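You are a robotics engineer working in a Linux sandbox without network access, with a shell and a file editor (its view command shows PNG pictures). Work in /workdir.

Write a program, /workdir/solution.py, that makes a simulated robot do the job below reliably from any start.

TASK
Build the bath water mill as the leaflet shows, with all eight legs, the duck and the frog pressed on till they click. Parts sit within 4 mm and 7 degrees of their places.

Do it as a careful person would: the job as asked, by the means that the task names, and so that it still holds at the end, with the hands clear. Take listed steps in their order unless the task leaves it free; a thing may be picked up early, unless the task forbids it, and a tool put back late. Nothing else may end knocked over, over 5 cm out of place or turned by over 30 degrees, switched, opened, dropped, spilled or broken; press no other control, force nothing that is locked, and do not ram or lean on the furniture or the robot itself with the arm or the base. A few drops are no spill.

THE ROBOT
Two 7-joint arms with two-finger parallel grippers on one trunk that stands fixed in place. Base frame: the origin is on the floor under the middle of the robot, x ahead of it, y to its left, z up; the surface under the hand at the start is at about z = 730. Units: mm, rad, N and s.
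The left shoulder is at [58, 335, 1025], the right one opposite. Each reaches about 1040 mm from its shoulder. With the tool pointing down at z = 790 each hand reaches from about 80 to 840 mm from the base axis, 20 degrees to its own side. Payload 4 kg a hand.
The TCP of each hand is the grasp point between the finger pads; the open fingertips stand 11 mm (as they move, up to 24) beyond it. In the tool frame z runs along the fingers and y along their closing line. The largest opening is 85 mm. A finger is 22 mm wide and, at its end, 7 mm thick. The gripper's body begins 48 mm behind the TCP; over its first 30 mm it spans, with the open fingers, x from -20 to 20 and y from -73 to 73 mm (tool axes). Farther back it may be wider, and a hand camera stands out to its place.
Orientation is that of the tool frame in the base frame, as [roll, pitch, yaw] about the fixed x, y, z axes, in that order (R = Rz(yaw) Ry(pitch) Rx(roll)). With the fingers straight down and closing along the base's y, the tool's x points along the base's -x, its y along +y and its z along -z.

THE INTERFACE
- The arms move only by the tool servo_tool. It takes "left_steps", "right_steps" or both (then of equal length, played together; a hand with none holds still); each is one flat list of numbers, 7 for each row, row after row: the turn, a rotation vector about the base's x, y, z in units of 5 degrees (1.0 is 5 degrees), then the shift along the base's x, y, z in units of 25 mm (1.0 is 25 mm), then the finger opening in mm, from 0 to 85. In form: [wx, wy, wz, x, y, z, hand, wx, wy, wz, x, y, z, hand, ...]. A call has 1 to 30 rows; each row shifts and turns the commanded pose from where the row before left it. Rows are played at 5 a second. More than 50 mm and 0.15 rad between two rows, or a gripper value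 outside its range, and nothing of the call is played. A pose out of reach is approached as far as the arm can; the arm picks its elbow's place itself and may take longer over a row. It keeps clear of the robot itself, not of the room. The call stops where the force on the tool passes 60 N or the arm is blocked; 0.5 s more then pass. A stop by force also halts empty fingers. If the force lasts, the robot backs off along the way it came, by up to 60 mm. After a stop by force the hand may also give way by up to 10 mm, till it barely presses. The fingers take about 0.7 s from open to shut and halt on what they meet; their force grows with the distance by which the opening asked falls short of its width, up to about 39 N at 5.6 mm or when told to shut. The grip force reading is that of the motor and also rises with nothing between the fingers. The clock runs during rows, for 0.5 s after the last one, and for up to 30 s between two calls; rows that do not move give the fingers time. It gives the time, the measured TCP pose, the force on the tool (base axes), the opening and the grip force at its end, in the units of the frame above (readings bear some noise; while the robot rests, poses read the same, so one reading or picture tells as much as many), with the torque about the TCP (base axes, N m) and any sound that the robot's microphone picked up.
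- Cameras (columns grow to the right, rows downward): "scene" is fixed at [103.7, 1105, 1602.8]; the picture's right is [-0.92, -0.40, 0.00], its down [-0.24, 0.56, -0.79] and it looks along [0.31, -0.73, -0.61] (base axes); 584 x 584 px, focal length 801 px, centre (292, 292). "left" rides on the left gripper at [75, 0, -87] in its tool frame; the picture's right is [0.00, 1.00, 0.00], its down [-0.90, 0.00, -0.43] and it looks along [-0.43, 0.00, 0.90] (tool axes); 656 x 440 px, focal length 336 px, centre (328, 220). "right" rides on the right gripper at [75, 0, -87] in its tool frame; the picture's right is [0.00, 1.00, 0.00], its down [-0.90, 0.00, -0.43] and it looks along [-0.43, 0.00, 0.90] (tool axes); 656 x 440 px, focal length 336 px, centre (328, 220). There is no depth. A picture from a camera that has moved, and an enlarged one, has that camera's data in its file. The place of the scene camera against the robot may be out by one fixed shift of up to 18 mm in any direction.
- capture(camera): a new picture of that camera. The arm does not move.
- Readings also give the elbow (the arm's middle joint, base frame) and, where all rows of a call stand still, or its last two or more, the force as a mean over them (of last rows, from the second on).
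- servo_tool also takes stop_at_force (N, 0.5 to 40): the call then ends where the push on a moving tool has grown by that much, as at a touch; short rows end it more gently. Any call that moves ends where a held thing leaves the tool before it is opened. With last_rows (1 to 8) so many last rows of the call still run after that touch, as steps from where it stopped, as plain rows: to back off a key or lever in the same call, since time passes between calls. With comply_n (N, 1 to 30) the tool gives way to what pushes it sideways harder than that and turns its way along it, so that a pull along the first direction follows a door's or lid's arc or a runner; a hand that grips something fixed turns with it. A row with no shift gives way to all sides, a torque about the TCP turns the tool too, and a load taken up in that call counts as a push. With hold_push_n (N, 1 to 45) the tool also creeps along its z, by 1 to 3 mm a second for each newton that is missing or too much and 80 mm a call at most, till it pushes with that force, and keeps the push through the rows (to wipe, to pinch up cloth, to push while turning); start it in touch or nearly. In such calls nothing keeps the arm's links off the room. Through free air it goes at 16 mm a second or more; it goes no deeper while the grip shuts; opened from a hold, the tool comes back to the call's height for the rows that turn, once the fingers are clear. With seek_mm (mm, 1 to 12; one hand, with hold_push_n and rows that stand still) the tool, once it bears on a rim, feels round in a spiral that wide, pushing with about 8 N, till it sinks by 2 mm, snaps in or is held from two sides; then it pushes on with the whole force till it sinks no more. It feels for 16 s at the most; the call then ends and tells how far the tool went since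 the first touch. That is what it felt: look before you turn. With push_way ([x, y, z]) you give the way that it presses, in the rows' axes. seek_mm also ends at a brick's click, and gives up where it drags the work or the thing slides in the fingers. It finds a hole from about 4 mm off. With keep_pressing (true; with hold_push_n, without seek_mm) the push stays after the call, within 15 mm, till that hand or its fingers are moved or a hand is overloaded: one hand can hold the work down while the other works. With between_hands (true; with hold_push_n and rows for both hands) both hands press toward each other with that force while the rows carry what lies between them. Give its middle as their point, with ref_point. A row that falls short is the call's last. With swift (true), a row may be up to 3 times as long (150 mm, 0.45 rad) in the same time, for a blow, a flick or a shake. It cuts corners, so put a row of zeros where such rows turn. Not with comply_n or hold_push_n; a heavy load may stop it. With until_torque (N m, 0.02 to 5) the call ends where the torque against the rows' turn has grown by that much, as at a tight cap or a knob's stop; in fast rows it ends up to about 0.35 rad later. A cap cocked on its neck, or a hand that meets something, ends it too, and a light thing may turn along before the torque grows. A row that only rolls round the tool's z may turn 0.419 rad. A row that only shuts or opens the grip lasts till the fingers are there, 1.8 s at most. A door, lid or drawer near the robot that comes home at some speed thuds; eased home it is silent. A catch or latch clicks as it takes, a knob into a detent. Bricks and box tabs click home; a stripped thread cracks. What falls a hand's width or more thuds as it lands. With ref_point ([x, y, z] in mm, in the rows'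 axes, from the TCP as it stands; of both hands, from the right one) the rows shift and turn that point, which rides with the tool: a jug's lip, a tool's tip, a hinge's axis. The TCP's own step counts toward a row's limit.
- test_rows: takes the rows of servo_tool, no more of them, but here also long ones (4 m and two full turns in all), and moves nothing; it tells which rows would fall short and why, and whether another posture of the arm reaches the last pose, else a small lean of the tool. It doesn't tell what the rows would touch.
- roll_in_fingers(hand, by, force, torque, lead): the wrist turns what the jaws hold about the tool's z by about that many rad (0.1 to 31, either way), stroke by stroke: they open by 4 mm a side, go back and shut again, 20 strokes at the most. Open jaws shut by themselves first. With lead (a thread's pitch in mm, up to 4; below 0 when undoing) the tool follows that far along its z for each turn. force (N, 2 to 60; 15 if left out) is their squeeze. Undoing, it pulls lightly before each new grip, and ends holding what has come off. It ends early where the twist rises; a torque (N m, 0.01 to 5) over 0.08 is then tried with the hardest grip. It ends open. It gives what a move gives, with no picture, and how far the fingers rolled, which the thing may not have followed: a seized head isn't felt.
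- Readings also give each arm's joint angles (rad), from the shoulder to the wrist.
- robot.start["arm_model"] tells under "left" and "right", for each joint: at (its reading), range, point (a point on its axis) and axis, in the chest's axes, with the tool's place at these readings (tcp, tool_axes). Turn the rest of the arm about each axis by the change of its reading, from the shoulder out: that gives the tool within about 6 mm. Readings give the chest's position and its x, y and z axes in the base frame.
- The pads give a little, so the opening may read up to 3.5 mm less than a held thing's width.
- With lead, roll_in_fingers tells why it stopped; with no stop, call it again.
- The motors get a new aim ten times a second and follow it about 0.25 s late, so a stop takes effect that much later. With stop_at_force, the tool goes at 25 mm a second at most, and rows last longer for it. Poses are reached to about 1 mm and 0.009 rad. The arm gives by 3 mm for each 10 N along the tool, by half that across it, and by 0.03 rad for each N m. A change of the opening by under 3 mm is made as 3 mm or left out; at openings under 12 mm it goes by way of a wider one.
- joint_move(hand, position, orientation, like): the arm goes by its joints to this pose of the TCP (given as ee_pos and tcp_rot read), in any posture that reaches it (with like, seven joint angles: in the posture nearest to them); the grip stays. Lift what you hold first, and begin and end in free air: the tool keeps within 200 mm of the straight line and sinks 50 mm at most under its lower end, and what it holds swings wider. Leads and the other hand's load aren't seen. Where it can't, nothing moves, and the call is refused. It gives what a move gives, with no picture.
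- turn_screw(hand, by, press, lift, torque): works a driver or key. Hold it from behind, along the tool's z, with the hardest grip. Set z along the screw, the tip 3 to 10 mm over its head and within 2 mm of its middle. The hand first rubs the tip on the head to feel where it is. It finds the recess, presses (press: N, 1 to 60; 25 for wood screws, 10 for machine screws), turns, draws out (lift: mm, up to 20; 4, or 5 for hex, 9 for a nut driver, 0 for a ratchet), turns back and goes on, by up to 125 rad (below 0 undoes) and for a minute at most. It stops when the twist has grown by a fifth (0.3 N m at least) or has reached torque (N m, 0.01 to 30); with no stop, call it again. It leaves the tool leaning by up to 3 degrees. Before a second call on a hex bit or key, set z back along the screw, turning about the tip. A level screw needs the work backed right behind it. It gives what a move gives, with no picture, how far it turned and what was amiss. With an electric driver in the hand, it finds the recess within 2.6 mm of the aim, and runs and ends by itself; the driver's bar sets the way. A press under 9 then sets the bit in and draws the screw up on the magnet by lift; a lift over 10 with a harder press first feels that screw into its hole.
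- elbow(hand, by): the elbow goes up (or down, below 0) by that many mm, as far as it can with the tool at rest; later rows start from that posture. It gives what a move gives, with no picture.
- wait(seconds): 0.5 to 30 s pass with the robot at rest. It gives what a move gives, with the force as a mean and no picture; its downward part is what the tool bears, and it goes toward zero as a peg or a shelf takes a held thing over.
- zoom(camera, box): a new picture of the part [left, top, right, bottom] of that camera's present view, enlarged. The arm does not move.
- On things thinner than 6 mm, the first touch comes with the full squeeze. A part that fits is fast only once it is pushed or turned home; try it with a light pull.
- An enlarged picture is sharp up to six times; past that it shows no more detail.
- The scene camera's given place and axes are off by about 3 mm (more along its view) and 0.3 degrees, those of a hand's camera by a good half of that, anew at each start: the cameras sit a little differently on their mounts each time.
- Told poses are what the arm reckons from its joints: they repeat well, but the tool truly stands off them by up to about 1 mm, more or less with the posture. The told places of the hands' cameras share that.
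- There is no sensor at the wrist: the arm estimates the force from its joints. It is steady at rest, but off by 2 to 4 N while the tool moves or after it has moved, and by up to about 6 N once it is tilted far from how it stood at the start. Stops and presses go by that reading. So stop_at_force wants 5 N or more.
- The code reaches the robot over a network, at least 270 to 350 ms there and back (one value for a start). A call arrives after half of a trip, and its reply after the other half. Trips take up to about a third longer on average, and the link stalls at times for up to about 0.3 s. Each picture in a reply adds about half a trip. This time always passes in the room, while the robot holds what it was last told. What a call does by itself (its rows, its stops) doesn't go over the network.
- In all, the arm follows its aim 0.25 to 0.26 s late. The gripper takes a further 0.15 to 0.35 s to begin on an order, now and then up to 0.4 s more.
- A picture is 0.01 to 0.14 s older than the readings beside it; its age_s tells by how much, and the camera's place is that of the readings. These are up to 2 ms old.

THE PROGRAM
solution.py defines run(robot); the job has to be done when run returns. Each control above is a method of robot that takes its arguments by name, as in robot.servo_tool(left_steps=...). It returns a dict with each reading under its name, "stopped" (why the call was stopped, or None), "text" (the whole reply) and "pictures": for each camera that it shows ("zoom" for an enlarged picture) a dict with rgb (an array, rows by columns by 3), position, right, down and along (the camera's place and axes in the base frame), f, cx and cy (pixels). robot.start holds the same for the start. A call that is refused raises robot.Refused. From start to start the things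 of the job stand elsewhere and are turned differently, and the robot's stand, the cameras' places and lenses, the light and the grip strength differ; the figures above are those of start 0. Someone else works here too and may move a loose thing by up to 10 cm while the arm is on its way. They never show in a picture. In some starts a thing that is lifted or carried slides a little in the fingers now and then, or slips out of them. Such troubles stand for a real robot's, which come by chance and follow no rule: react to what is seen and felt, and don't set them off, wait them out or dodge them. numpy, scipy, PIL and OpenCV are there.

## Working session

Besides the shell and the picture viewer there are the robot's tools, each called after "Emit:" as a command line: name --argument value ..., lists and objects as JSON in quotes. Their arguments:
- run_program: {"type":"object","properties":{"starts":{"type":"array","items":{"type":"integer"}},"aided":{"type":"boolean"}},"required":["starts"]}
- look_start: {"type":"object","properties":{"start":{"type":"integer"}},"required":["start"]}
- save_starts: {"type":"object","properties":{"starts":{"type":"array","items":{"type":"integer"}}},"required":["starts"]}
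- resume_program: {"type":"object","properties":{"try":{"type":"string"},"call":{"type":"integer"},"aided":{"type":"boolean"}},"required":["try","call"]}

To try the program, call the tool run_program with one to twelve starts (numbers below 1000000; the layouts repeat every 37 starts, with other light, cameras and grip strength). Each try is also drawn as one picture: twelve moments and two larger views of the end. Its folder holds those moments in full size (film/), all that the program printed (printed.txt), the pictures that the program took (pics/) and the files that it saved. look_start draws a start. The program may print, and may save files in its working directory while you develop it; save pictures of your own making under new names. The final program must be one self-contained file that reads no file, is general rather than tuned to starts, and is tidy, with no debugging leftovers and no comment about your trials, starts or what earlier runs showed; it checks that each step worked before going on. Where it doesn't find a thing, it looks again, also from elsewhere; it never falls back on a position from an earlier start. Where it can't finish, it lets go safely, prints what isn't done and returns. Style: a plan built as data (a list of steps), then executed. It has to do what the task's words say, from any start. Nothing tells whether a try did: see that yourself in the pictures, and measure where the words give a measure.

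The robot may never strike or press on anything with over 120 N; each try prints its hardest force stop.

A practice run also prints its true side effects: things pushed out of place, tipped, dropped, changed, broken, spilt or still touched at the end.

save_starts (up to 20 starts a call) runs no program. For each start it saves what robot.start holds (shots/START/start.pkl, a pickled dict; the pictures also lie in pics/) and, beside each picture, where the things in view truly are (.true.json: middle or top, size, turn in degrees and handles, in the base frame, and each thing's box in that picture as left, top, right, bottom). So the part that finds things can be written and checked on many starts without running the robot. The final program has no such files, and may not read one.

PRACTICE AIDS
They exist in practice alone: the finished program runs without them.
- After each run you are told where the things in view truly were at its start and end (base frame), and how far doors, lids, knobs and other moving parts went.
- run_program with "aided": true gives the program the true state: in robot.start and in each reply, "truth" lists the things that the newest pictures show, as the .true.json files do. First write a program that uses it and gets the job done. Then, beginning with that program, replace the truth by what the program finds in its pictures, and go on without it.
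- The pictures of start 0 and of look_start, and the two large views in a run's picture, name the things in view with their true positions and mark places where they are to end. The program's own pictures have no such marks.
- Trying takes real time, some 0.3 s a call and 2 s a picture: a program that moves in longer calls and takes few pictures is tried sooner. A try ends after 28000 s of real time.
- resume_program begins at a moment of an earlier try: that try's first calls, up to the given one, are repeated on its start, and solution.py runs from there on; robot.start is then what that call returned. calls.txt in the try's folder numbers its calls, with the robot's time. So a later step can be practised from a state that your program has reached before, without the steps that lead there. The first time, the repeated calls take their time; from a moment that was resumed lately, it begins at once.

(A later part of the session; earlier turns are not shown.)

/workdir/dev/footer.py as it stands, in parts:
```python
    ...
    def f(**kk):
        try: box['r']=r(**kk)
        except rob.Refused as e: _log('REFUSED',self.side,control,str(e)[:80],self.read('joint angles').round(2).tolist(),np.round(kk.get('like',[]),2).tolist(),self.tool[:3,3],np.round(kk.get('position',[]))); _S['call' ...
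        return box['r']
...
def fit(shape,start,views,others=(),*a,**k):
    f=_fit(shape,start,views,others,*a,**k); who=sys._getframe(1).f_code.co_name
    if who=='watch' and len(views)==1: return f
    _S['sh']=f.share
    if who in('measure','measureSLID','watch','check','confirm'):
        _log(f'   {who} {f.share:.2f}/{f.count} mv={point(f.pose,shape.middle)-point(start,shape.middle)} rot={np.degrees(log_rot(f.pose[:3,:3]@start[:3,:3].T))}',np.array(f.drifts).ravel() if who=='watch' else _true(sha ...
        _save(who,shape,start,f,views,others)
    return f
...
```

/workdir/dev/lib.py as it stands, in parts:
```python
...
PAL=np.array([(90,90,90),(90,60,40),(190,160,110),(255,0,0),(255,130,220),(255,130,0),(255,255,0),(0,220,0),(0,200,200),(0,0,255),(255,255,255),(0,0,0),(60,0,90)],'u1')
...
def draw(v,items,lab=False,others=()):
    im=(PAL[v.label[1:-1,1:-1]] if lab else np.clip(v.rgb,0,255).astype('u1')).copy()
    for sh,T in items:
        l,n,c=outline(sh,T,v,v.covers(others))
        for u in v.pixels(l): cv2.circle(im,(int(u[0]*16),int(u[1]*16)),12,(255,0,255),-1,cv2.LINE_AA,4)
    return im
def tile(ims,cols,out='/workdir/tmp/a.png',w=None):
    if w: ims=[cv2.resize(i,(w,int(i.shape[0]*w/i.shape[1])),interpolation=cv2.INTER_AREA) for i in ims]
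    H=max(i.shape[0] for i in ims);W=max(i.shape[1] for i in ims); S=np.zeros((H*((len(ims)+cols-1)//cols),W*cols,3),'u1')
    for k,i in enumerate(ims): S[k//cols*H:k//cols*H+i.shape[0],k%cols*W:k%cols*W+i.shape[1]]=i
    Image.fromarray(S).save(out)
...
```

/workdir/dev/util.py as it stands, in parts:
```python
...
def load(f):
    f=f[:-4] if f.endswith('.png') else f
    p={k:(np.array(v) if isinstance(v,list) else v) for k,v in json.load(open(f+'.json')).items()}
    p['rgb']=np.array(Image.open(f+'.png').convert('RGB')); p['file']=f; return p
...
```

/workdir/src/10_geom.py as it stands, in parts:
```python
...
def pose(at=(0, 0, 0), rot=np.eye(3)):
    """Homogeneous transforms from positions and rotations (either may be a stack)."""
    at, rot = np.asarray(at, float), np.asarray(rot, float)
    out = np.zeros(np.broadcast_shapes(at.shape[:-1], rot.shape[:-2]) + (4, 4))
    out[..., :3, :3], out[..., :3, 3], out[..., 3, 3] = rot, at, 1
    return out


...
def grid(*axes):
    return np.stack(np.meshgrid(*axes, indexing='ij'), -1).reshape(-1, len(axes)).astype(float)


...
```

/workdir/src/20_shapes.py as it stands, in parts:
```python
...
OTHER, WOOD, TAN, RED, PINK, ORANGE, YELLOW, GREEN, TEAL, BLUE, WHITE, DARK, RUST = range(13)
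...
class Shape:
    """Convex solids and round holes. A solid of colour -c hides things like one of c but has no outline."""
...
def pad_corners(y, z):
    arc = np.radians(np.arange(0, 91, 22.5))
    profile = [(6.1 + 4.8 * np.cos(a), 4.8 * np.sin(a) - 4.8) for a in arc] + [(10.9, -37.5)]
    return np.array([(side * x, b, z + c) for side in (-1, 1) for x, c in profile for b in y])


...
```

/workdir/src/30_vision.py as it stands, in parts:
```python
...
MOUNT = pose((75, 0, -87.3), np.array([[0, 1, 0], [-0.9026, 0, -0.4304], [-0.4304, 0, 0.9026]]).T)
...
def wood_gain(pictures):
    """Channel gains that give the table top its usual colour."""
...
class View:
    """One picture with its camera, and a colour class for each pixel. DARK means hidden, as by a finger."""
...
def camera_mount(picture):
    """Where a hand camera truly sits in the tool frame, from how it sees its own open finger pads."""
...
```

```bash
cd /workdir && cat src/70_job.py
```

```text
# ---------------------------------------------------------------- the job

class Step:
    """One part to put on: the leaflet's step, the kind of part, its seat on the base and whether it clicks."""

    def __init__(self, number, kind, at, clicks=False, facing=0):
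        self.number, self.kind, self.seat, self.clicks = number, kind, pose(at, turn(EZ, facing)), clicks


POSTS = [(x, y + CENTRE_LINE) for x, y in CORNERS]
BEAM_LEVEL = BASE_TOP + LEG_LENGTH
DECK_LEVEL = BEAM_LEVEL + BEAM_HEIGHT + LEG_LENGTH
HOPPER_LEVEL = DECK_LEVEL + DECK_THICKNESS - HOPPER_STEM
PLAN = [
    *(Step(2, RED_LEG, (x, y, BASE_TOP), clicks=True) for x, y in POSTS),
    *(Step(3, BEAM, (0, CENTRE_LINE + y, BEAM_LEVEL)) for y in (-BEAM_GAP, BEAM_GAP)),
    Step(4, ORANGE_WHEEL, (-NOTCH, CENTRE_LINE, BEAM_LEVEL + AXLE_SEAT)),
    Step(4, PINK_WHEEL, (NOTCH, CENTRE_LINE, BEAM_LEVEL + AXLE_SEAT)),
    *(Step(5, GREEN_LEG, (x, y, BEAM_LEVEL + BEAM_HEIGHT), clicks=True) for x, y in POSTS),
    Step(6, DECK, (0, CENTRE_LINE, DECK_LEVEL)),
    *(Step(7, HOPPER, (x, CENTRE_LINE, HOPPER_LEVEL)) for x in (-HOPPER_HOLE, HOPPER_HOLE)),
    Step(8, FROG, (*FROG_STUD, BASE_TOP), clicks=True, facing=-90),
    Step(8, DUCK, (0, CENTRE_LINE, DECK_LEVEL + PEDESTAL), clicks=True, facing=-90),
]

TRIES, PLACE_MM, PLACE_DEGREES = 24, 4.5, 6
PULL, RELEASE_GAPS = 45, (5, 4, 3, 2.5)
LEANS = np.r_[ONCE, [pose(rot=turn(axis, degrees)) for axis in (EX, EY) for degrees in (-5, -2.5, 2.5, 5)]]


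class Stuck(Exception):
    """The job cannot go on."""


class Job(Bench):
    """Carries out a plan."""

    def __init__(self, robot, plan):
        super().__init__(robot)
        self.plan, self.pulls = plan, 0

    def seat(self, step):
        return self.base.pose @ step.seat

    def to_do(self):
        return [step for step in self.plan if not any(t.step is step for t in self.things)]

    def on_mill(self, thing):
        return np.all(np.abs(point(inverse(self.base.pose), thing.middle)[:2]) < (128, 83))

    def is_home(self, thing, where, step):
        """Whether a part, seen at that pose, is as the step wants it."""
        mm, degrees = apart(nearest_twin(thing.kind, self.seat(step), where), where)
        return thing.clicked and mm < 2 * PLACE_MM if step.clicks else mm < PLACE_MM and degrees < PLACE_DEGREES

    def book(self, thing, step):
        thing.step, thing.pose = step, nearest_twin(thing.kind, self.seat(step), thing.pose)

    # -- choosing

    def options(self, thing, *gone, grasps=None):
        grasps = grasps or HANDLING[thing.kind].grasps
        return Options(self.hands, self.relief(*gone), self.relief(thing, *gone), thing, grasps)

    def parts_for(self, step):
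        return [t for t in self.loose() if t.kind is step.kind]

    def choose(self, step, parts, *gone):
        """The best move that takes one of these parts to the step's seat, or to a rest on the way there."""
        seat, options = self.seat(step), [self.options(t, *gone) for t in parts]
        moves = [o.direct(seat) for o in options]
        if min((m.cost for m in moves if m), default=np.inf) > 2 * REGRASP:
            options.sort(key=lambda o: o.picks.min())
            moves += [o.by_rest(self.table, seat) for o in options[:2]]
        return min(filter(None, moves), key=lambda m: m.cost, default=None)

    def put_aside(self, thing, *gone):
        """A move that takes a part to a free spot, by a nudged grasp if no other will do."""
        grasps = HANDLING[thing.kind].grasps
        moves = (self.options(thing, *gone, grasps=each).by_rest(self.table) for each in (grasps, nudged(grasps)))
        return next(filter(None, moves), None)

    def uncover(self, thing):
        """A move that takes a laid part off the mill again, if that helps to get at a loose one."""
        pinned = BEAM if any(t.kind is GREEN_LEG for t in self.built()) else None
        laid = [t for t in self.built()[1:] if not t.step.clicks and t.kind is not pinned]
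        laid.sort(key=lambda t: (-t.step.number, np.linalg.norm(t.middle - thing.middle)))
        move = laid and self.put_aside(thing, *laid) and self.put_aside(laid[0])
        if not move:
            return None
        move.thing.step = None
        return move

    def make_room(self, step, enough):
        """A move that takes away a loose thing near the step's seat or parts; with enough, one that frees the way."""
        parts = self.parts_for(step)
        spots = np.concatenate([apply(t.pose, t.shape.corners) for t in parts] + [self.seat(step)[None, :3, 3]])
        gaps = {t: t.shape.beyond(spots, t.pose).min() for t in self.loose() if t not in parts}
        for thing in sorted((t for t in gaps if gaps[t] < 90), key=gaps.get):
            if self.put_aside(thing) and (not enough or self.choose(step, parts, thing)):
                self.inspect(thing)
                move = self.put_aside(thing)
                if move:
                    return move
        return None

    def tidy_mill(self, step):
        """Looks at loose parts on the mill: books those that are home, and gives a move for one that isn't."""
        for thing in [t for t in self.loose() if self.on_mill(t)]:
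            self.inspect(thing)
            home = [s for s in self.to_do() if s.kind is thing.kind and self.is_home(thing, thing.pose, s)]
            if home:
                self.book(thing, home[0])
                continue
            thing.clicked = False
            wanted = thing.kind is step.kind and step in self.to_do()
            move = (wanted and self.choose(step, [thing])) or self.put_aside(thing) or self.uncover(thing)
            if move:
                return move
        return None

    def next_move(self, step):
        """A move towards a step, planned on a close look at the part that it takes; None if no part can be taken."""
        parts, seen = self.parts_for(step), []
        if not parts:
            raise Lost(f'no loose {step.kind.name} is known')
        while True:
            move = self.choose(step, seen[-1:]) or self.choose(step, parts)
            unseen = [t for t in ([move.thing] if move else parts) if t not in seen]
            if not unseen:
                return move
            seen.append(unseen[0])
            self.inspect(unseen[0], move and move.hand)

    def get_out(self, step):
        """A move or else a push that brings one of the step's parts out of a tight place."""
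        options = [self.options(t) for t in self.parts_for(step)]
        moves = [self.put_aside(o.thing) for o in options if not np.isfinite(o.picks).any()]
        if not any(moves):
            moves = [push for o in options for push in o.pushes(self.table, self.base.pose[:3, :3])]
        return min((m for m in moves if m and np.isfinite(m.cost)), key=lambda m: m.cost, default=None)

    def frog_out_of_reach(self):
        """Whether the hands would hardly get round the finished mill to the frog's seat."""
        step, grasps = next(s for s in self.plan if s.kind is FROG), HANDLING[FROG].grasps
        mill = [Thing(s.kind, self.seat(s)) for s in self.plan[:self.plan.index(step)]]
        cost = grasp_costs(self.hands, Relief(self.known(*self.loose()) + mill), self.seat(step)[None], ONCE, grasps)[0]
        return cost[..., grasps.firm].min() > 1.5

    # -- handling

    def headway(self, tool):
        """How far above a pose the open hand is clear of everything."""
        heights = np.arange(40, 200, 10)
        room = self.relief().clearance(shifted(tool, np.outer(heights - 8, EZ)), hand_skin(WIDE))
        return heights[np.argmax(room > 4)]

    def confirm(self, hand, thing):
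        """A last look from above the grasp, which makes sure that the part still lies there."""
        views, others = [hand.view(thing.middle, thing.shape.reach + 15)], self.known(thing)
        found = fit(thing.shape, thing.pose, views, others, (1.5, 1.5, 1.5, 1.5, 1.5, 0.5), COARSE[1:], slack=0.2)
        rival = refine(thing.kind, thing.pose, views, others, spread=(1.5, 1.5, 30, 30, 30, 0.5))
        moved = rival.share > found.share + 0.1 and not thing.kind.alike(rival.pose, thing.pose, 4, 10)
        if moved or (found.count > 40 and found.share < 0.35):
            thing.pose = rival.pose if moved else thing.pose
            raise Mishap(f'the {thing.kind.name} has moved')
        thing.pose = found.pose

    def pick_up(self, move):
        hand, thing = move.hand, move.thing
        self.park(hand.other)
        if move.rest is None and hand.other.bias is None:
            self.look_at_mill(hand)
        hand.fingers(WIDE)
        goal = thing.pose @ move.grasp
        self.travel(hand, shifted(goal, self.headway(goal) * EZ))
        self.confirm(hand, thing)
        goal = thing.pose @ move.grasp
        hand.fingers(move.width + 2 * move.gap)
        hand.go(shifted(goal, 30 * EZ), guard=10)
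        if not hand.glide(goal, 3, guard=7) and apart(hand.tool, goal)[0] > 2.5:
            hand.shunned.append(goal)
            raise Mishap(f'the fingers met something by the {thing.kind.name}')
        hand.fingers(0)
        if not -7 < hand.width - move.width < 6:
            hand.shunned.append(goal)
            hand.fingers(max(move.width, hand.width) + 2 * move.gap)
            raise Mishap(f'the fingers missed the {thing.kind.name}')
        hand.held, hand.grip = thing, pinched(thing.kind, inverse(hand.tool) @ thing.pose, inverse(move.grasp))
        hand.first_grip, hand.first_width, hand.source = hand.grip, hand.width, thing.pose
        hand.rise(12, 4)
        hand.rise(40)
        self.measure(hand, [hand.view()])

    def push_free(self, push):
        """Pushes a part that the fingers cannot get round into the open."""
        hand, thing, start, way = push.hand, push.thing, push.start, unit(push.stroke)
        self.park(hand.other)
        hand.fingers(0)
        self.travel(hand, shifted(start, 30 * EZ), guard=10)
        hand.go(start, 3, guard=7)
        hand.shunned.append(start)
        hand.glide(shifted(start, push.stroke), 3, guard=8)
        thing.pose = shifted(thing.pose, max((hand.tool[:3, 3] - start[:3, 3]) @ way - RUN_UP, 0) * way)
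        hand.glide(shifted(hand.tool, -RUN_UP * way), 4, guard=8)
        hand.rise(self.headway(hand.tool))
        hand.fingers(WIDE)

    def draw_near(self):
        """Draws the bare base some way towards the robot, by the frog's stud."""
        self.pulls += 1
        self.look_at_mill(self.hands[int(self.base.middle[1] < 0)])
        stud = self.base.pose @ pose((*FROG_STUD, BASE_TOP))
        cost, twin, _ = grasp_costs(self.hands, self.relief(), stud[None], ROUND, STUD_GRASPS, PICK_GAPS)
        if not np.isfinite(cost).any():
            raise Mishap('the base cannot be drawn nearer')
        side, _, grasp = np.unravel_index(cost.argmin(), cost.shape)
        hand, goal = self.hands[side], stud @ ROUND[twin[side, 0, grasp]] @ STUD_GRASPS.pose[grasp]
        self.park(hand.other)
        hand.fingers(30)
        self.travel(hand, shifted(goal, 30 * EZ), guard=10)
        hand.go(goal, 3, guard=7)
        hand.fingers(0)
        hand.glide(shifted(hand.tool, -PULL * EX), 2, guard=14)
        self.put_mill(shifted(self.base.pose, (hand.tool - goal)[:3, 3] * (1, 1, 0)))
        self.let_go(hand)
        self.survey()

    def measure(self, hand, views):
        """Finds how the held part sits in the fingers, which it may have slid in; tells whether it was seen."""
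        thing = hand.held
        regripped = abs(hand.width - hand.first_width) > 2
        found, slid = fit_in_hand(thing, hand.tool, hand.first_grip, views, self.known(thing), regripped)
        if found.share < 0.25:
            return False
        thing.pose, hand.grip = found.pose, inverse(hand.tool) @ found.pose
        if slid and len(views) > 1:
            hand.first_grip = hand.grip
        return True

    def holding_pose(self, hand, targets, twins=None):
        """The best tool pose that has the held part at one of the targets, or None. A part that can swivel between
        the pads may lean a little there, if the hand needs the room."""
        kind = hand.held.kind
        twins, leans = kind.twins if twins is None else twins, ONCE if HANDLING[kind].flat else LEANS
        degrees = apart(leans, pose())[1]
        grasps = Grasps(leans @ inverse(hand.grip), np.full(len(leans), hand.width), 1.2 * degrees, None)
        (cost,), (twin,), _ = grasp_costs([hand], self.relief(), targets, twins, grasps, (1.5,), 35)
        if not np.isfinite(cost).any():
            return None
        target, lean = np.unravel_index(cost.argmin(), cost.shape)
        return targets[target] @ twins[twin[target, lean]] @ grasps.pose[lean]

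    def seating_pose(self, hand, target, twins=None):
        goal = self.holding_pose(hand, target[None], twins)
        if goal is None:
            raise Mishap(f'the {hand.held.kind.name} is not held fit for its seat')
        return goal

    def let_go(self, hand):
        """Opens the fingers as far as there is room for, and lifts them off."""
        relief = self.relief()
        room = [relief.clearance(hand.tool[None], hand_skin(hand.width, gap))[0] for gap in RELEASE_GAPS]
        hand.held = None
        hand.fingers(hand.width + 2 * RELEASE_GAPS[np.minimum(room, TIGHTEST).argmax()])
        hand.rise(15, 4)
        hand.rise(self.headway(hand.tool))
        hand.fingers(WIDE)

    def set_down(self, hand, rest=None):
        """Leaves the held part at a rest; without one, or if that can't be, at any; else where it came from."""
        thing = hand.held
        goal = None if rest is None else self.holding_pose(hand, rest[None])
        if goal is None:
            goal = self.holding_pose(hand, rest_poses(thing.kind, self.relief(), self.table))
        if goal is None:
            goal = hand.source @ inverse(hand.grip)
        rest = goal @ hand.grip
        self.travel(hand, shifted(goal, 30 * EZ), guard=10)
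        self.measure(hand, [hand.view()])
        goal, unloaded = nearest_twin(thing.kind, rest, thing.pose) @ inverse(hand.grip), hand.read('ft_force')[2]
        hand.shunned.append(goal)
        if hand.glide(shifted(goal, 14 * EZ), guard=8):
            hand.glide(shifted(goal, -2.5 * EZ), 1.2, guard=5)
        if hand.tool[2, 3] - goal[2, 3] > 3:
            hand.press(8)
        hand.ease_off(unloaded)
        self.let_go(hand)

    def line_up(self, hand, step, height):
        """Brings the held part to that height straight over its seat, by sight; gives the tool pose that seats it."""
        thing = hand.held
        for _ in range(6):
            if not self.measure(hand, self.watch(hand)):
                raise Mishap(f'the {thing.kind.name} is not to be seen in the fingers')
            if thing.kind is FROG:
                thing.pose = frog_by_its_eyes(thing.pose, hand.view(thing.middle, 32))
                hand.grip = inverse(hand.tool) @ thing.pose
            goal = self.seating_pose(hand, nearest_twin(thing.kind, self.seat(step), thing.pose), ONCE)
            corners = apply(hand.grip, thing.shape.corners)
            miss = apply(shifted(goal, height * EZ), corners) - apply(hand.tool, corners)
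            if np.all(np.abs(miss) < (0.6, 0.6, 1.5)):
                break
            hand.go(shifted(goal, height * EZ), 4, guard=8)
        return goal

    def slide_on(self, hand, goal, seek):
        """Lowers the held part till it is seated, feeling for the way in if it catches; tells whether it is."""
        hand.glide(goal, 1.2, guard=6)
        for short, options in ((2.5, {}), (5, {'seek_mm': seek})):
            if hand.tool[2, 3] - goal[2, 3] > short and not hand.held.clicked:
                hand.press(10, **options)
        return hand.held.clicked or abs(hand.tool[2, 3] - goal[2, 3]) < 5

    def fit_part(self, hand, step):
        """Puts the held part on its seat, and presses it home if it is one that clicks."""
        thing, rise = hand.held, HANDLING[step.kind].rise
        self.travel(hand, shifted(self.seating_pose(hand, self.seat(step)), (rise + 14) * EZ), guard=10)
        for seek in (2.5, 3.5, 4.5):
            goal, unloaded = self.line_up(hand, step, rise), hand.read('ft_force')[2]
            seated = self.slide_on(hand, goal, seek)
            for newtons in (22, 28, 34) if seated and step.clicks else ():
                if not thing.clicked:
                    hand.press(newtons)
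            hand.ease_off(unloaded)
            if thing.clicked or (seated and not step.clicks):
                self.let_go(hand)
                return self.check(hand, thing, step)
            hand.go(shifted(goal, (rise + 2) * EZ), 4)
        hand.shunned.append(goal)
        hand.other.bias = None
        raise Mishap(f'the {thing.kind.name} does not go onto its seat')

    def check(self, hand, placed, step):
        """Books the part if it is seen on its seat; so too the topmost of the parts that are only laid on."""
        views = self.watch(hand)
        self.book(placed, step)
        laid = [t for t in self.built()[1:] if not t.step.clicks]
        laid = [t for t in laid if t.step.number == max(u.step.number for u in laid) and t is not placed]
        for thing in [placed] + laid:
            found = fit(thing.shape, thing.pose, views, self.known(thing), (3, 3, 3, 2, 2, 2), depth=0.005)
            home = found.share > 0.35 and self.is_home(thing, found.pose, thing.step)
            if (thing is placed or found.count > 100) and not home:
                thing.step, thing.pose = None, found.pose

    def recover(self, lost):
        """Gets the hands free and empty after a mishap."""
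        for hand in self.hands:
            if hand.held is not None and hand.held.clicked:
                self.let_go(hand)
            hand.back_off(40)
            if hand.held is not None:
                self.measure(hand, [hand.view()])
        if lost:
            self.survey()
        for hand in self.hands:
            if hand.held is not None:
                self.park(hand.other)
                self.set_down(hand)

    def advance(self, step):
        """Makes one move towards a step."""
        if len(self.built()) == 1 and self.pulls < 3 and self.frog_out_of_reach():
            self.draw_near()
            return
        move = self.tidy_mill(step)
        if move is None and step not in self.to_do():
            return
        move = (move or self.next_move(step) or self.make_room(step, enough=True) or self.get_out(step)
                or self.make_room(step, enough=False))
        if move is None:
            raise Lost(f'no way to take a {step.kind.name}')
        if isinstance(move, Push):
            self.push_free(move)
            return
        self.pick_up(move)
        if move.rest is None:
            self.fit_part(move.hand, step)
        else:
            self.set_down(move.hand, move.rest)

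    def execute(self):
        """Works through the plan in the leaflet's order; like parts go to their farthest seats first."""
        self.survey()
        if self.base.pose is None:
            raise Stuck('the base is not to be found')
        groups = itertools.groupby(self.plan, lambda step: step.kind)
        self.plan = [step for _, group in groups for step in sorted(group, key=lambda s: -self.seat(s)[0, 3])]
        tries, trouble, known = Counter(), None, 0
        while self.to_do():
            step = self.to_do()[0]
            tries[step] += 1
            if tries[step] > TRIES:
                raise Stuck(f'the {step.kind.name} would not go on')
            try:
                if trouble:
                    self.recover(isinstance(trouble, Lost) or len(self.known()) < known)
                trouble, known = None, len(self.known())
                self.advance(step)
            except Mishap as mishap:
                trouble = mishap
                tries[step] += 2 * isinstance(mishap, Lost)
                print(f'Step {step.number}: {mishap}.')

    def withdraw(self):
        """Puts down what is still held, in the end on whatever is under it, and takes the hands clear."""
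        for hand in self.hands:
            for attempt in range(4):
                with contextlib.suppress(Mishap):
                    if hand.held is not None and attempt < 2:
                        self.recover(False)
                    elif hand.held is not None:
                        below = shifted(hand.tool, (TABLE - hand.tool[2, 3]) * EZ)
                        if not hand.glide(below, 4, guard=6):
                            self.let_go(hand)
                    if hand.post is not None:
                        self.park(hand)


def run(robot):
    job = Job(robot, PLAN)
    try:
        job.execute()
    except (Stuck, Mishap) as trouble:
        print(f'Stopped: {trouble}.')
    job.withdraw()
    for step in job.to_do():
        print(f'Not done: step {step.number}, the {step.kind.name}.')
    if not job.to_do():
        print('The mill is built.')
```

```bash
cd /workdir/dev && cat lib.py && cat > ../tmp/mounts.py <<'E'
import sys; sys.path.insert(0,'/workdir/dev')
from lib import *
np.set_printoptions(suppress=True,precision=1,linewidth=200)
for d in sorted(glob.glob('/workdir/runs/04[04]_*')):
    out=[]
    for side in('left','right'):
        p=load(d+f'/pics/000_{side}.png')
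        m=camera_mount(p); out.append((m-MOUNT)[:3,3])
        fs=sorted((f for f in glob.glob(d+f'/pics/*_{side}.png') if not f.split('/')[-1].startswith('000_')),key=lambda f:int(f.split('/')[-1].split('_')[0]))[:6]
        ms=np.array([(camera_mount(load(f))-MOUNT)[:3,3] for f in fs]); out+= [np.median(ms,0),ms.std(0)]
    print(d.split('/')[-1],*out)
E
python ../tmp/mounts.py
```

```text
import sys,time; sys.path.insert(0,'/workdir/dev')
from util import *
for f in sorted(glob.glob('/workdir/src/*.py')): exec(compile(open(f).read(),f,'exec'))
np.set_printoptions(suppress=True,precision=2,linewidth=180)
PAL=np.array([(90,90,90),(90,60,40),(190,160,110),(255,0,0),(255,130,220),(255,130,0),(255,255,0),(0,220,0),(0,200,200),(0,0,255),(255,255,255),(0,0,0),(60,0,90)],'u1')
def mkview(p,gain,mount,w=85):
    tool=camera_of(p)@inverse(MOUNT); v=View(p,tool@mount,gain); return v
def survey_views(s):
    d=sorted(glob.glob(f'/workdir/runs/0[12][3569]_start{s}/rec.pkl'))[-1][:-7]; out=[]
    for h in('left','right'):
        fs=sorted(glob.glob(d+f'pics/0[0-9][0-9]_{h}.png'))[:10]; p0=load(fs[0]); g,m=wood_gain([load(f) for f in fs[1:]]),camera_mount(p0)
        out+=[mkview(load(f),g,m) for f in fs[1:]]
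    return out,[]
def draw(v,items,lab=False,others=()):
    im=(PAL[v.label[1:-1,1:-1]] if lab else np.clip(v.rgb,0,255).astype('u1')).copy()
    for sh,T in items:
        l,n,c=outline(sh,T,v,v.covers(others))
        for u in v.pixels(l): cv2.circle(im,(int(u[0]*16),int(u[1]*16)),12,(255,0,255),-1,cv2.LINE_AA,4)
    return im
def tile(ims,cols,out='/workdir/tmp/a.png',w=None):
    if w: ims=[cv2.resize(i,(w,int(i.shape[0]*w/i.shape[1])),interpolation=cv2.INTER_AREA) for i in ims]
    H=max(i.shape[0] for i in ims);W=max(i.shape[1] for i in ims); S=np.zeros((H*((len(ims)+cols-1)//cols),W*cols,3),'u1')
    for k,i in enumerate(ims): S[k//cols*H:k//cols*H+i.shape[0],k%cols*W:k%cols*W+i.shape[1]]=i
    Image.fromarray(S).save(out)
def rpy(T): return Rotation.from_matrix(T[:3,:3]).as_euler('xyz',degrees=True).round(1)
040_start296 [-1.   0.9  0.4] [-2.2  1.6  2.2] [0.3 0.3 0.4] [-2.1  2.6  4.5] [-2.2  2.6  4.7] [0.  0.  0.1]
040_start298 [ 0.2  0.1 -0.9] [ 0.5 -0.9 -0.9] [0.8 0.8 1.1] [ 1.2 -0.1 -2. ] [ 1.1 -0.1 -1.9] [0.  0.  0.1]
040_start299 [ 1.1 -0.6 -0.1] [ 1.  -0.6 -0. ] [0.1 0.  0.3] [1.  0.2 2. ] [1.  0.2 2.1] [0.2 0.1 0.2]
040_start301 [ 1.1  1.6 -3.7] [ 0.9  1.5 -3.5] [1.2 0.6 1.8] [ 1.7 -1.   2.1] [ 1.6 -1.   2.2] [0.1 0.  0.2]
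040_start302 [-0.4 -0.8  3.6] [-0.7 -0.   3.9] [1.1 1.1 1.5] [ 1.6 -1.8 -2.1] [ 1.5 -1.7 -1.6] [1.2 1.1 1.8]
040_start304 [-0.4  0.5  1.9] [-0.4  0.6  2. ] [0.1 0.  0.1] [ 2.   1.2 -1.7] [ 1.9  1.2 -1.3] [0.1 0.  0.2]
040_start305 [ 3.7 -1.2 -2.7] [ 3.7 -1.2 -2.7] [0.9 0.7 1.3] [-3.1  0.3  4.1] [-3.   0.3  4.1] [0.1 0.1 0.2]
040_start307 [-0.   0.5  5.2] [-0.1  0.5  5.1] [0.7 0.5 1. ] [-1.1 -1.7 -0.9] [-1.  -1.6 -1.1] [0.1 0.  0.2]
040_start308 [-0.8  0.4  0.3] [-0.7  0.3  0.3] [0.1 0.1 0.2] [-0.   0.2 -1.4] [ 0.   0.3 -1.3] [0.1 0.  0.2]
040_start310 [-0.  -0.8  1.7] [-0.  -0.8  1.5] [0.4 0.3 0.5] [ 1.2 -0.2  2.9] [ 1.1 -0.2  3.1] [0.  0.  0.1]
040_start311 [-1.   0.6  1.8] [-0.7  0.6  1.2] [0.1 0.1 0.2] [-0.5  0.7  1.1] [-0.5  0.7  1.1] [0.  0.  0.1]
040_start312 [ 0.7 -0.9 -0.8] [ 0.7 -0.9 -1. ] [0.3 0.1 0.4] [-1.1  0.4  0.8] [-1.1  0.4  0.7] [0.1 0.1 0.1]
044_start313 [-1.3  0.4 -0.2] [-1.2  0.3 -0.3] [0.1 0.  0.2] [-0.8 -0.5  1.6] [-0.6 -0.5  1.6] [0.2 0.1 0.3]
044_start314 [ 0.5  1.  -0.1] [ 0.5  1.  -0.2] [0.1 0.1 0.1] [-0.8  2.6  1.9] [-0.9  2.6  2.2] [0.2 0.1 0.4]
044_start315 [-0.2 -0.5 -2.1] [-0.2 -0.5 -2.1] [0.1 0.  0.2] [0.1 0.1 2.8] [0.  0.1 2.9] [0.1 0.  0.2]
044_start317 [-3.1  1.4  1.4] [-3.   1.5  0.8] [0.6 0.4 0.8] [ 1.  -2.2 -1.5] [ 0.8 -2.2 -1.3] [0.1 0.1 0.2]
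044_start318 [1.1 2.8 0.8] [1.1 2.8 0.7] [0.9 0.6 1.3] [ 1.9  0.9 -1.3] [ 1.8  0.9 -1.1] [0.1 0.  0.2]
044_start320 [-0.5 -0.9 -0.9] [-0.6 -0.7 -0.5] [0.  0.2 0.3] [ 1.6 -1.5  1.2] [ 1.5 -1.5  1.3] [0.1 0.1 0.3]
044_start321 [ 1.   1.  -0.6] [ 1.1  1.  -0.9] [0.8 0.5 1.2] [0.5 1.1 2.6] [0.7 1.2 2.4] [0.2 0.1 0.3]
044_start323 [-0.7  0.9  0.9] [-0.7  0.8  0.8] [0.1 0.1 0.1] [-1.1 -0.2  0.5] [-1.1 -0.2  0.6] [0.1 0.1 0.4]
044_start324 [-0.8 -0.9 -0.2] [-0.8 -1.  -0.1] [0.1 0.2 0.2] [-0.5  1.1  0.8] [-0.7  1.   1.3] [0.1 0.1 0.3]
044_start326 [ 1.  -1.8 -0.5] [ 1.1 -1.8 -0.8] [0.1 0.  0.2] [-0.4  1.3 -2.2] [-0.5  1.2 -2.1] [0.5 0.4 0.7]
044_start327 [1.4 1.1 0.4] [ 0.4  0.6 -0.5] [1.3 0.9 1.9] [ 0.5  1.4 -0.9] [ 0.4  1.4 -0.7] [0.1 0.1 0.3]
044_start329 [0.4 0.1 0.7] [0.4 0.1 0.7] [0.  0.  0.1] [-1.2 -1.2  0.5] [-1.2 -1.2  0.5] [0.1 0.  0.1]
```

```bash
cd /workdir/dev && cat > ../tmp/mounts2.py <<'E'
import sys; sys.path.insert(0,'/workdir/dev')
from lib import *
np.set_printoptions(suppress=True,precision=1,linewidth=200)
d=glob.glob('/workdir/runs/'+sys.argv[1])[0]; side=sys.argv[2]
fs=sorted((f for f in glob.glob(d+f'/pics/*_{side}.png')),key=lambda f:int(f.split('/')[-1].split('_')[0]))[:10]
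ims=[]
for f in fs:
    p=load(f); solids=[]
    for side in (-1, 1):
        solids += [(DARK, pad_corners((side * 42.5, side * 49), 10.7) + (0.3, 0, 0)),
                   (-DARK, grid((-10, 10), (side * 46.5, side * 57.5), (-45, 6))),
                   (-DARK, grid((-20, 20), (side * 38.5, side * 57.5), (-45, -24)))]
    v=View(p, MOUNT, wood_gain([p]), dark=0.58)
    found = fit(Shape(solids), pose(), [v], spread=(0.01, 0.01, 0.01, 3, 3, 3), reaches=(5, 3, 2, 1, 0.8, 0.8), slack=0.01, depth=0)
    print(f.split('/')[-1],-found.pose[:3,3],round(found.share,2),found.count)
    ims.append(draw(v,[(Shape(solids),found.pose)]))
tile(ims[:6],2)
E
python ../tmp/mounts2.py 044_start327 left
```

```text
000_left.png [1.4 1.1 0.4] 0.32 35
005_left.png [-1.8 -0.8  0.5] 0.26 38
008_left.png [-0.4  0.2 -2. ] 0.66 24
010_left.png [1.3 1.2 0.4] 0.38 32
012_left.png [-0.8 -0.5  0.7] 0.12 36
015_left.png [ 1.3  1.1 -1.4] 0.32 35
017_left.png [ 1.6  1.4 -4.8] 0.89 40
050_left.png [-0.4  0.2 -2.2] 0.76 24
069_left.png [-0. -0. -0.] 0.0 34
076_left.png [-0.3 -1.2  0. ] 0.06 28
```

View /workdir/tmp/a.png

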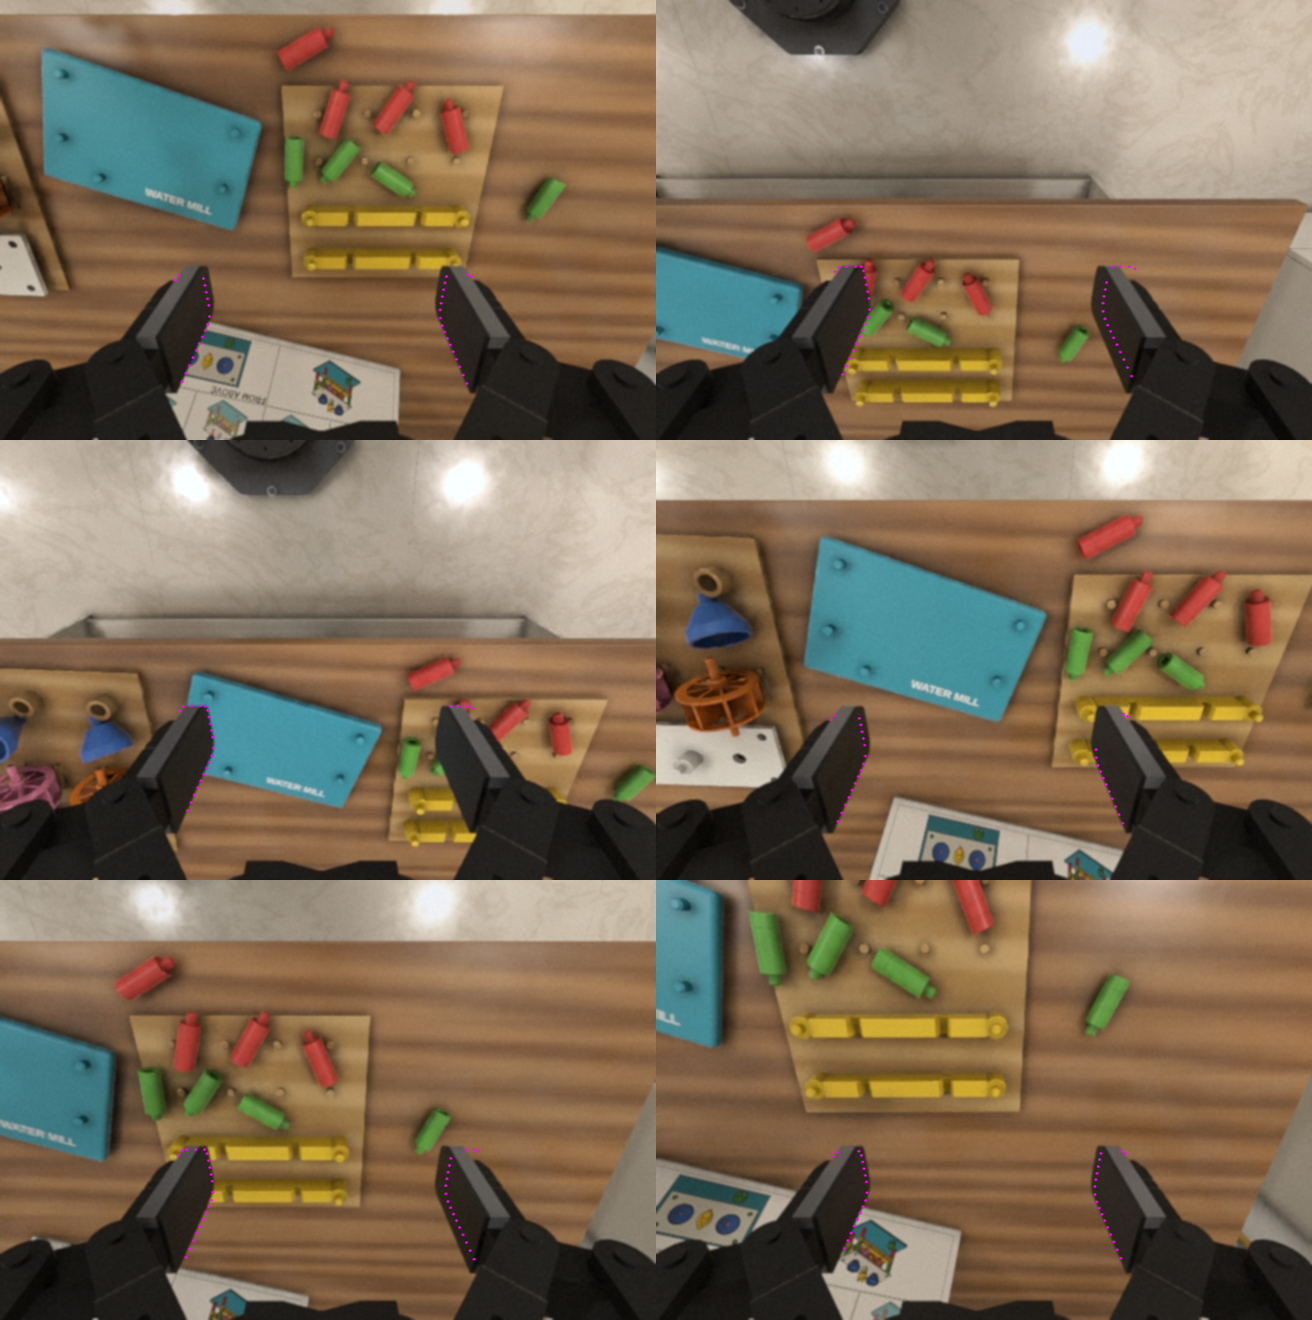

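```bash
cd /workdir/dev && cat > ../tmp/mounts3.py <<'E'
import sys; sys.path.insert(0,'/workdir/dev')
from lib import *
np.set_printoptions(suppress=True,precision=1,linewidth=200)
solids=[]
for side in (-1, 1):
    solids += [(DARK, pad_corners((side * 42.5, side * 49), 10.7) + (0.3, 0, 0)),
               (-DARK, grid((-10, 10), (side * 46.5, side * 57.5), (-45, 6))),
               (-DARK, grid((-20, 20), (side * 38.5, side * 57.5), (-45, -24)))]
SH=Shape(solids)
def pics(d,side):
    fs=sorted((f for f in glob.glob(d+f'/pics/*_{side}.png')),key=lambda f:int(f.split('/')[-1].split('_')[0]))[:10]
    return [load(f) for f in fs]
if __name__=='__main__':
  ims=[]
  for r,side in (('044_start327','left'),('040_start296','left'),('040_start302','right'),('040_start298','left')):
    ps=pics('/workdir/runs/'+r,side); g=wood_gain(ps[1:])
    mean=np.mean([p['rgb'] for p in ps[1:]],0)
    v=View(dict(ps[0],rgb=mean),MOUNT,g,dark=0.58)
    ims+=[np.clip(v.rgb,0,255).astype('u1')[220:],PAL[v.label[1:-1,1:-1]][220:]]
    for uv in((195,315),(175,300),(230,320),(455,315),(475,300),(420,320),(195,255)):
        print(r,uv,v.rgb[uv[1],uv[0]].round(),end=' ')
    print()
  tile(ims,2)
E
python ../tmp/mounts3.py
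```

```text
044_start327 (195, 315) [49. 48. 42.] 044_start327 (175, 300) [92. 93. 87.] 044_start327 (230, 320) [104. 121. 108.] 044_start327 (455, 315) [63. 63. 49.] 044_start327 (475, 300) [102. 103.  91.] 044_start327 (420, 320) [131. 109.  70.] 044_start327 (195, 255) [105. 106.  89.] 
040_start296 (195, 315) [60. 54. 39.] 040_start296 (175, 300) [60. 49. 38.] 040_start296 (230, 320) [140. 119.  82.] 040_start296 (455, 315) [66. 66. 60.] 040_start296 (475, 300) [68. 71. 67.] 040_start296 (420, 320) [144. 117.  78.] 040_start296 (195, 255) [119.  96.  62.] 
040_start302 (195, 315) [61. 55. 46.] 040_start302 (175, 300) [108. 104.  94.] 040_start302 (230, 320) [148. 116.  88.] 040_start302 (455, 315) [66. 56. 46.] 040_start302 (475, 300) [49. 42. 34.] 040_start302 (420, 320) [126. 112.  94.] 040_start302 (195, 255) [135. 103.  74.] 
040_start298 (195, 315) [40. 35. 28.] 040_start298 (175, 300) [88. 85. 82.] 040_start298 (230, 320) [116. 143. 114.] 040_start298 (455, 315) [40. 36. 31.] 040_start298 (475, 300) [48. 46. 43.] 040_start298 (420, 320) [163. 117.  64.] 040_start298 (195, 255) [123. 114.  91.] 
```

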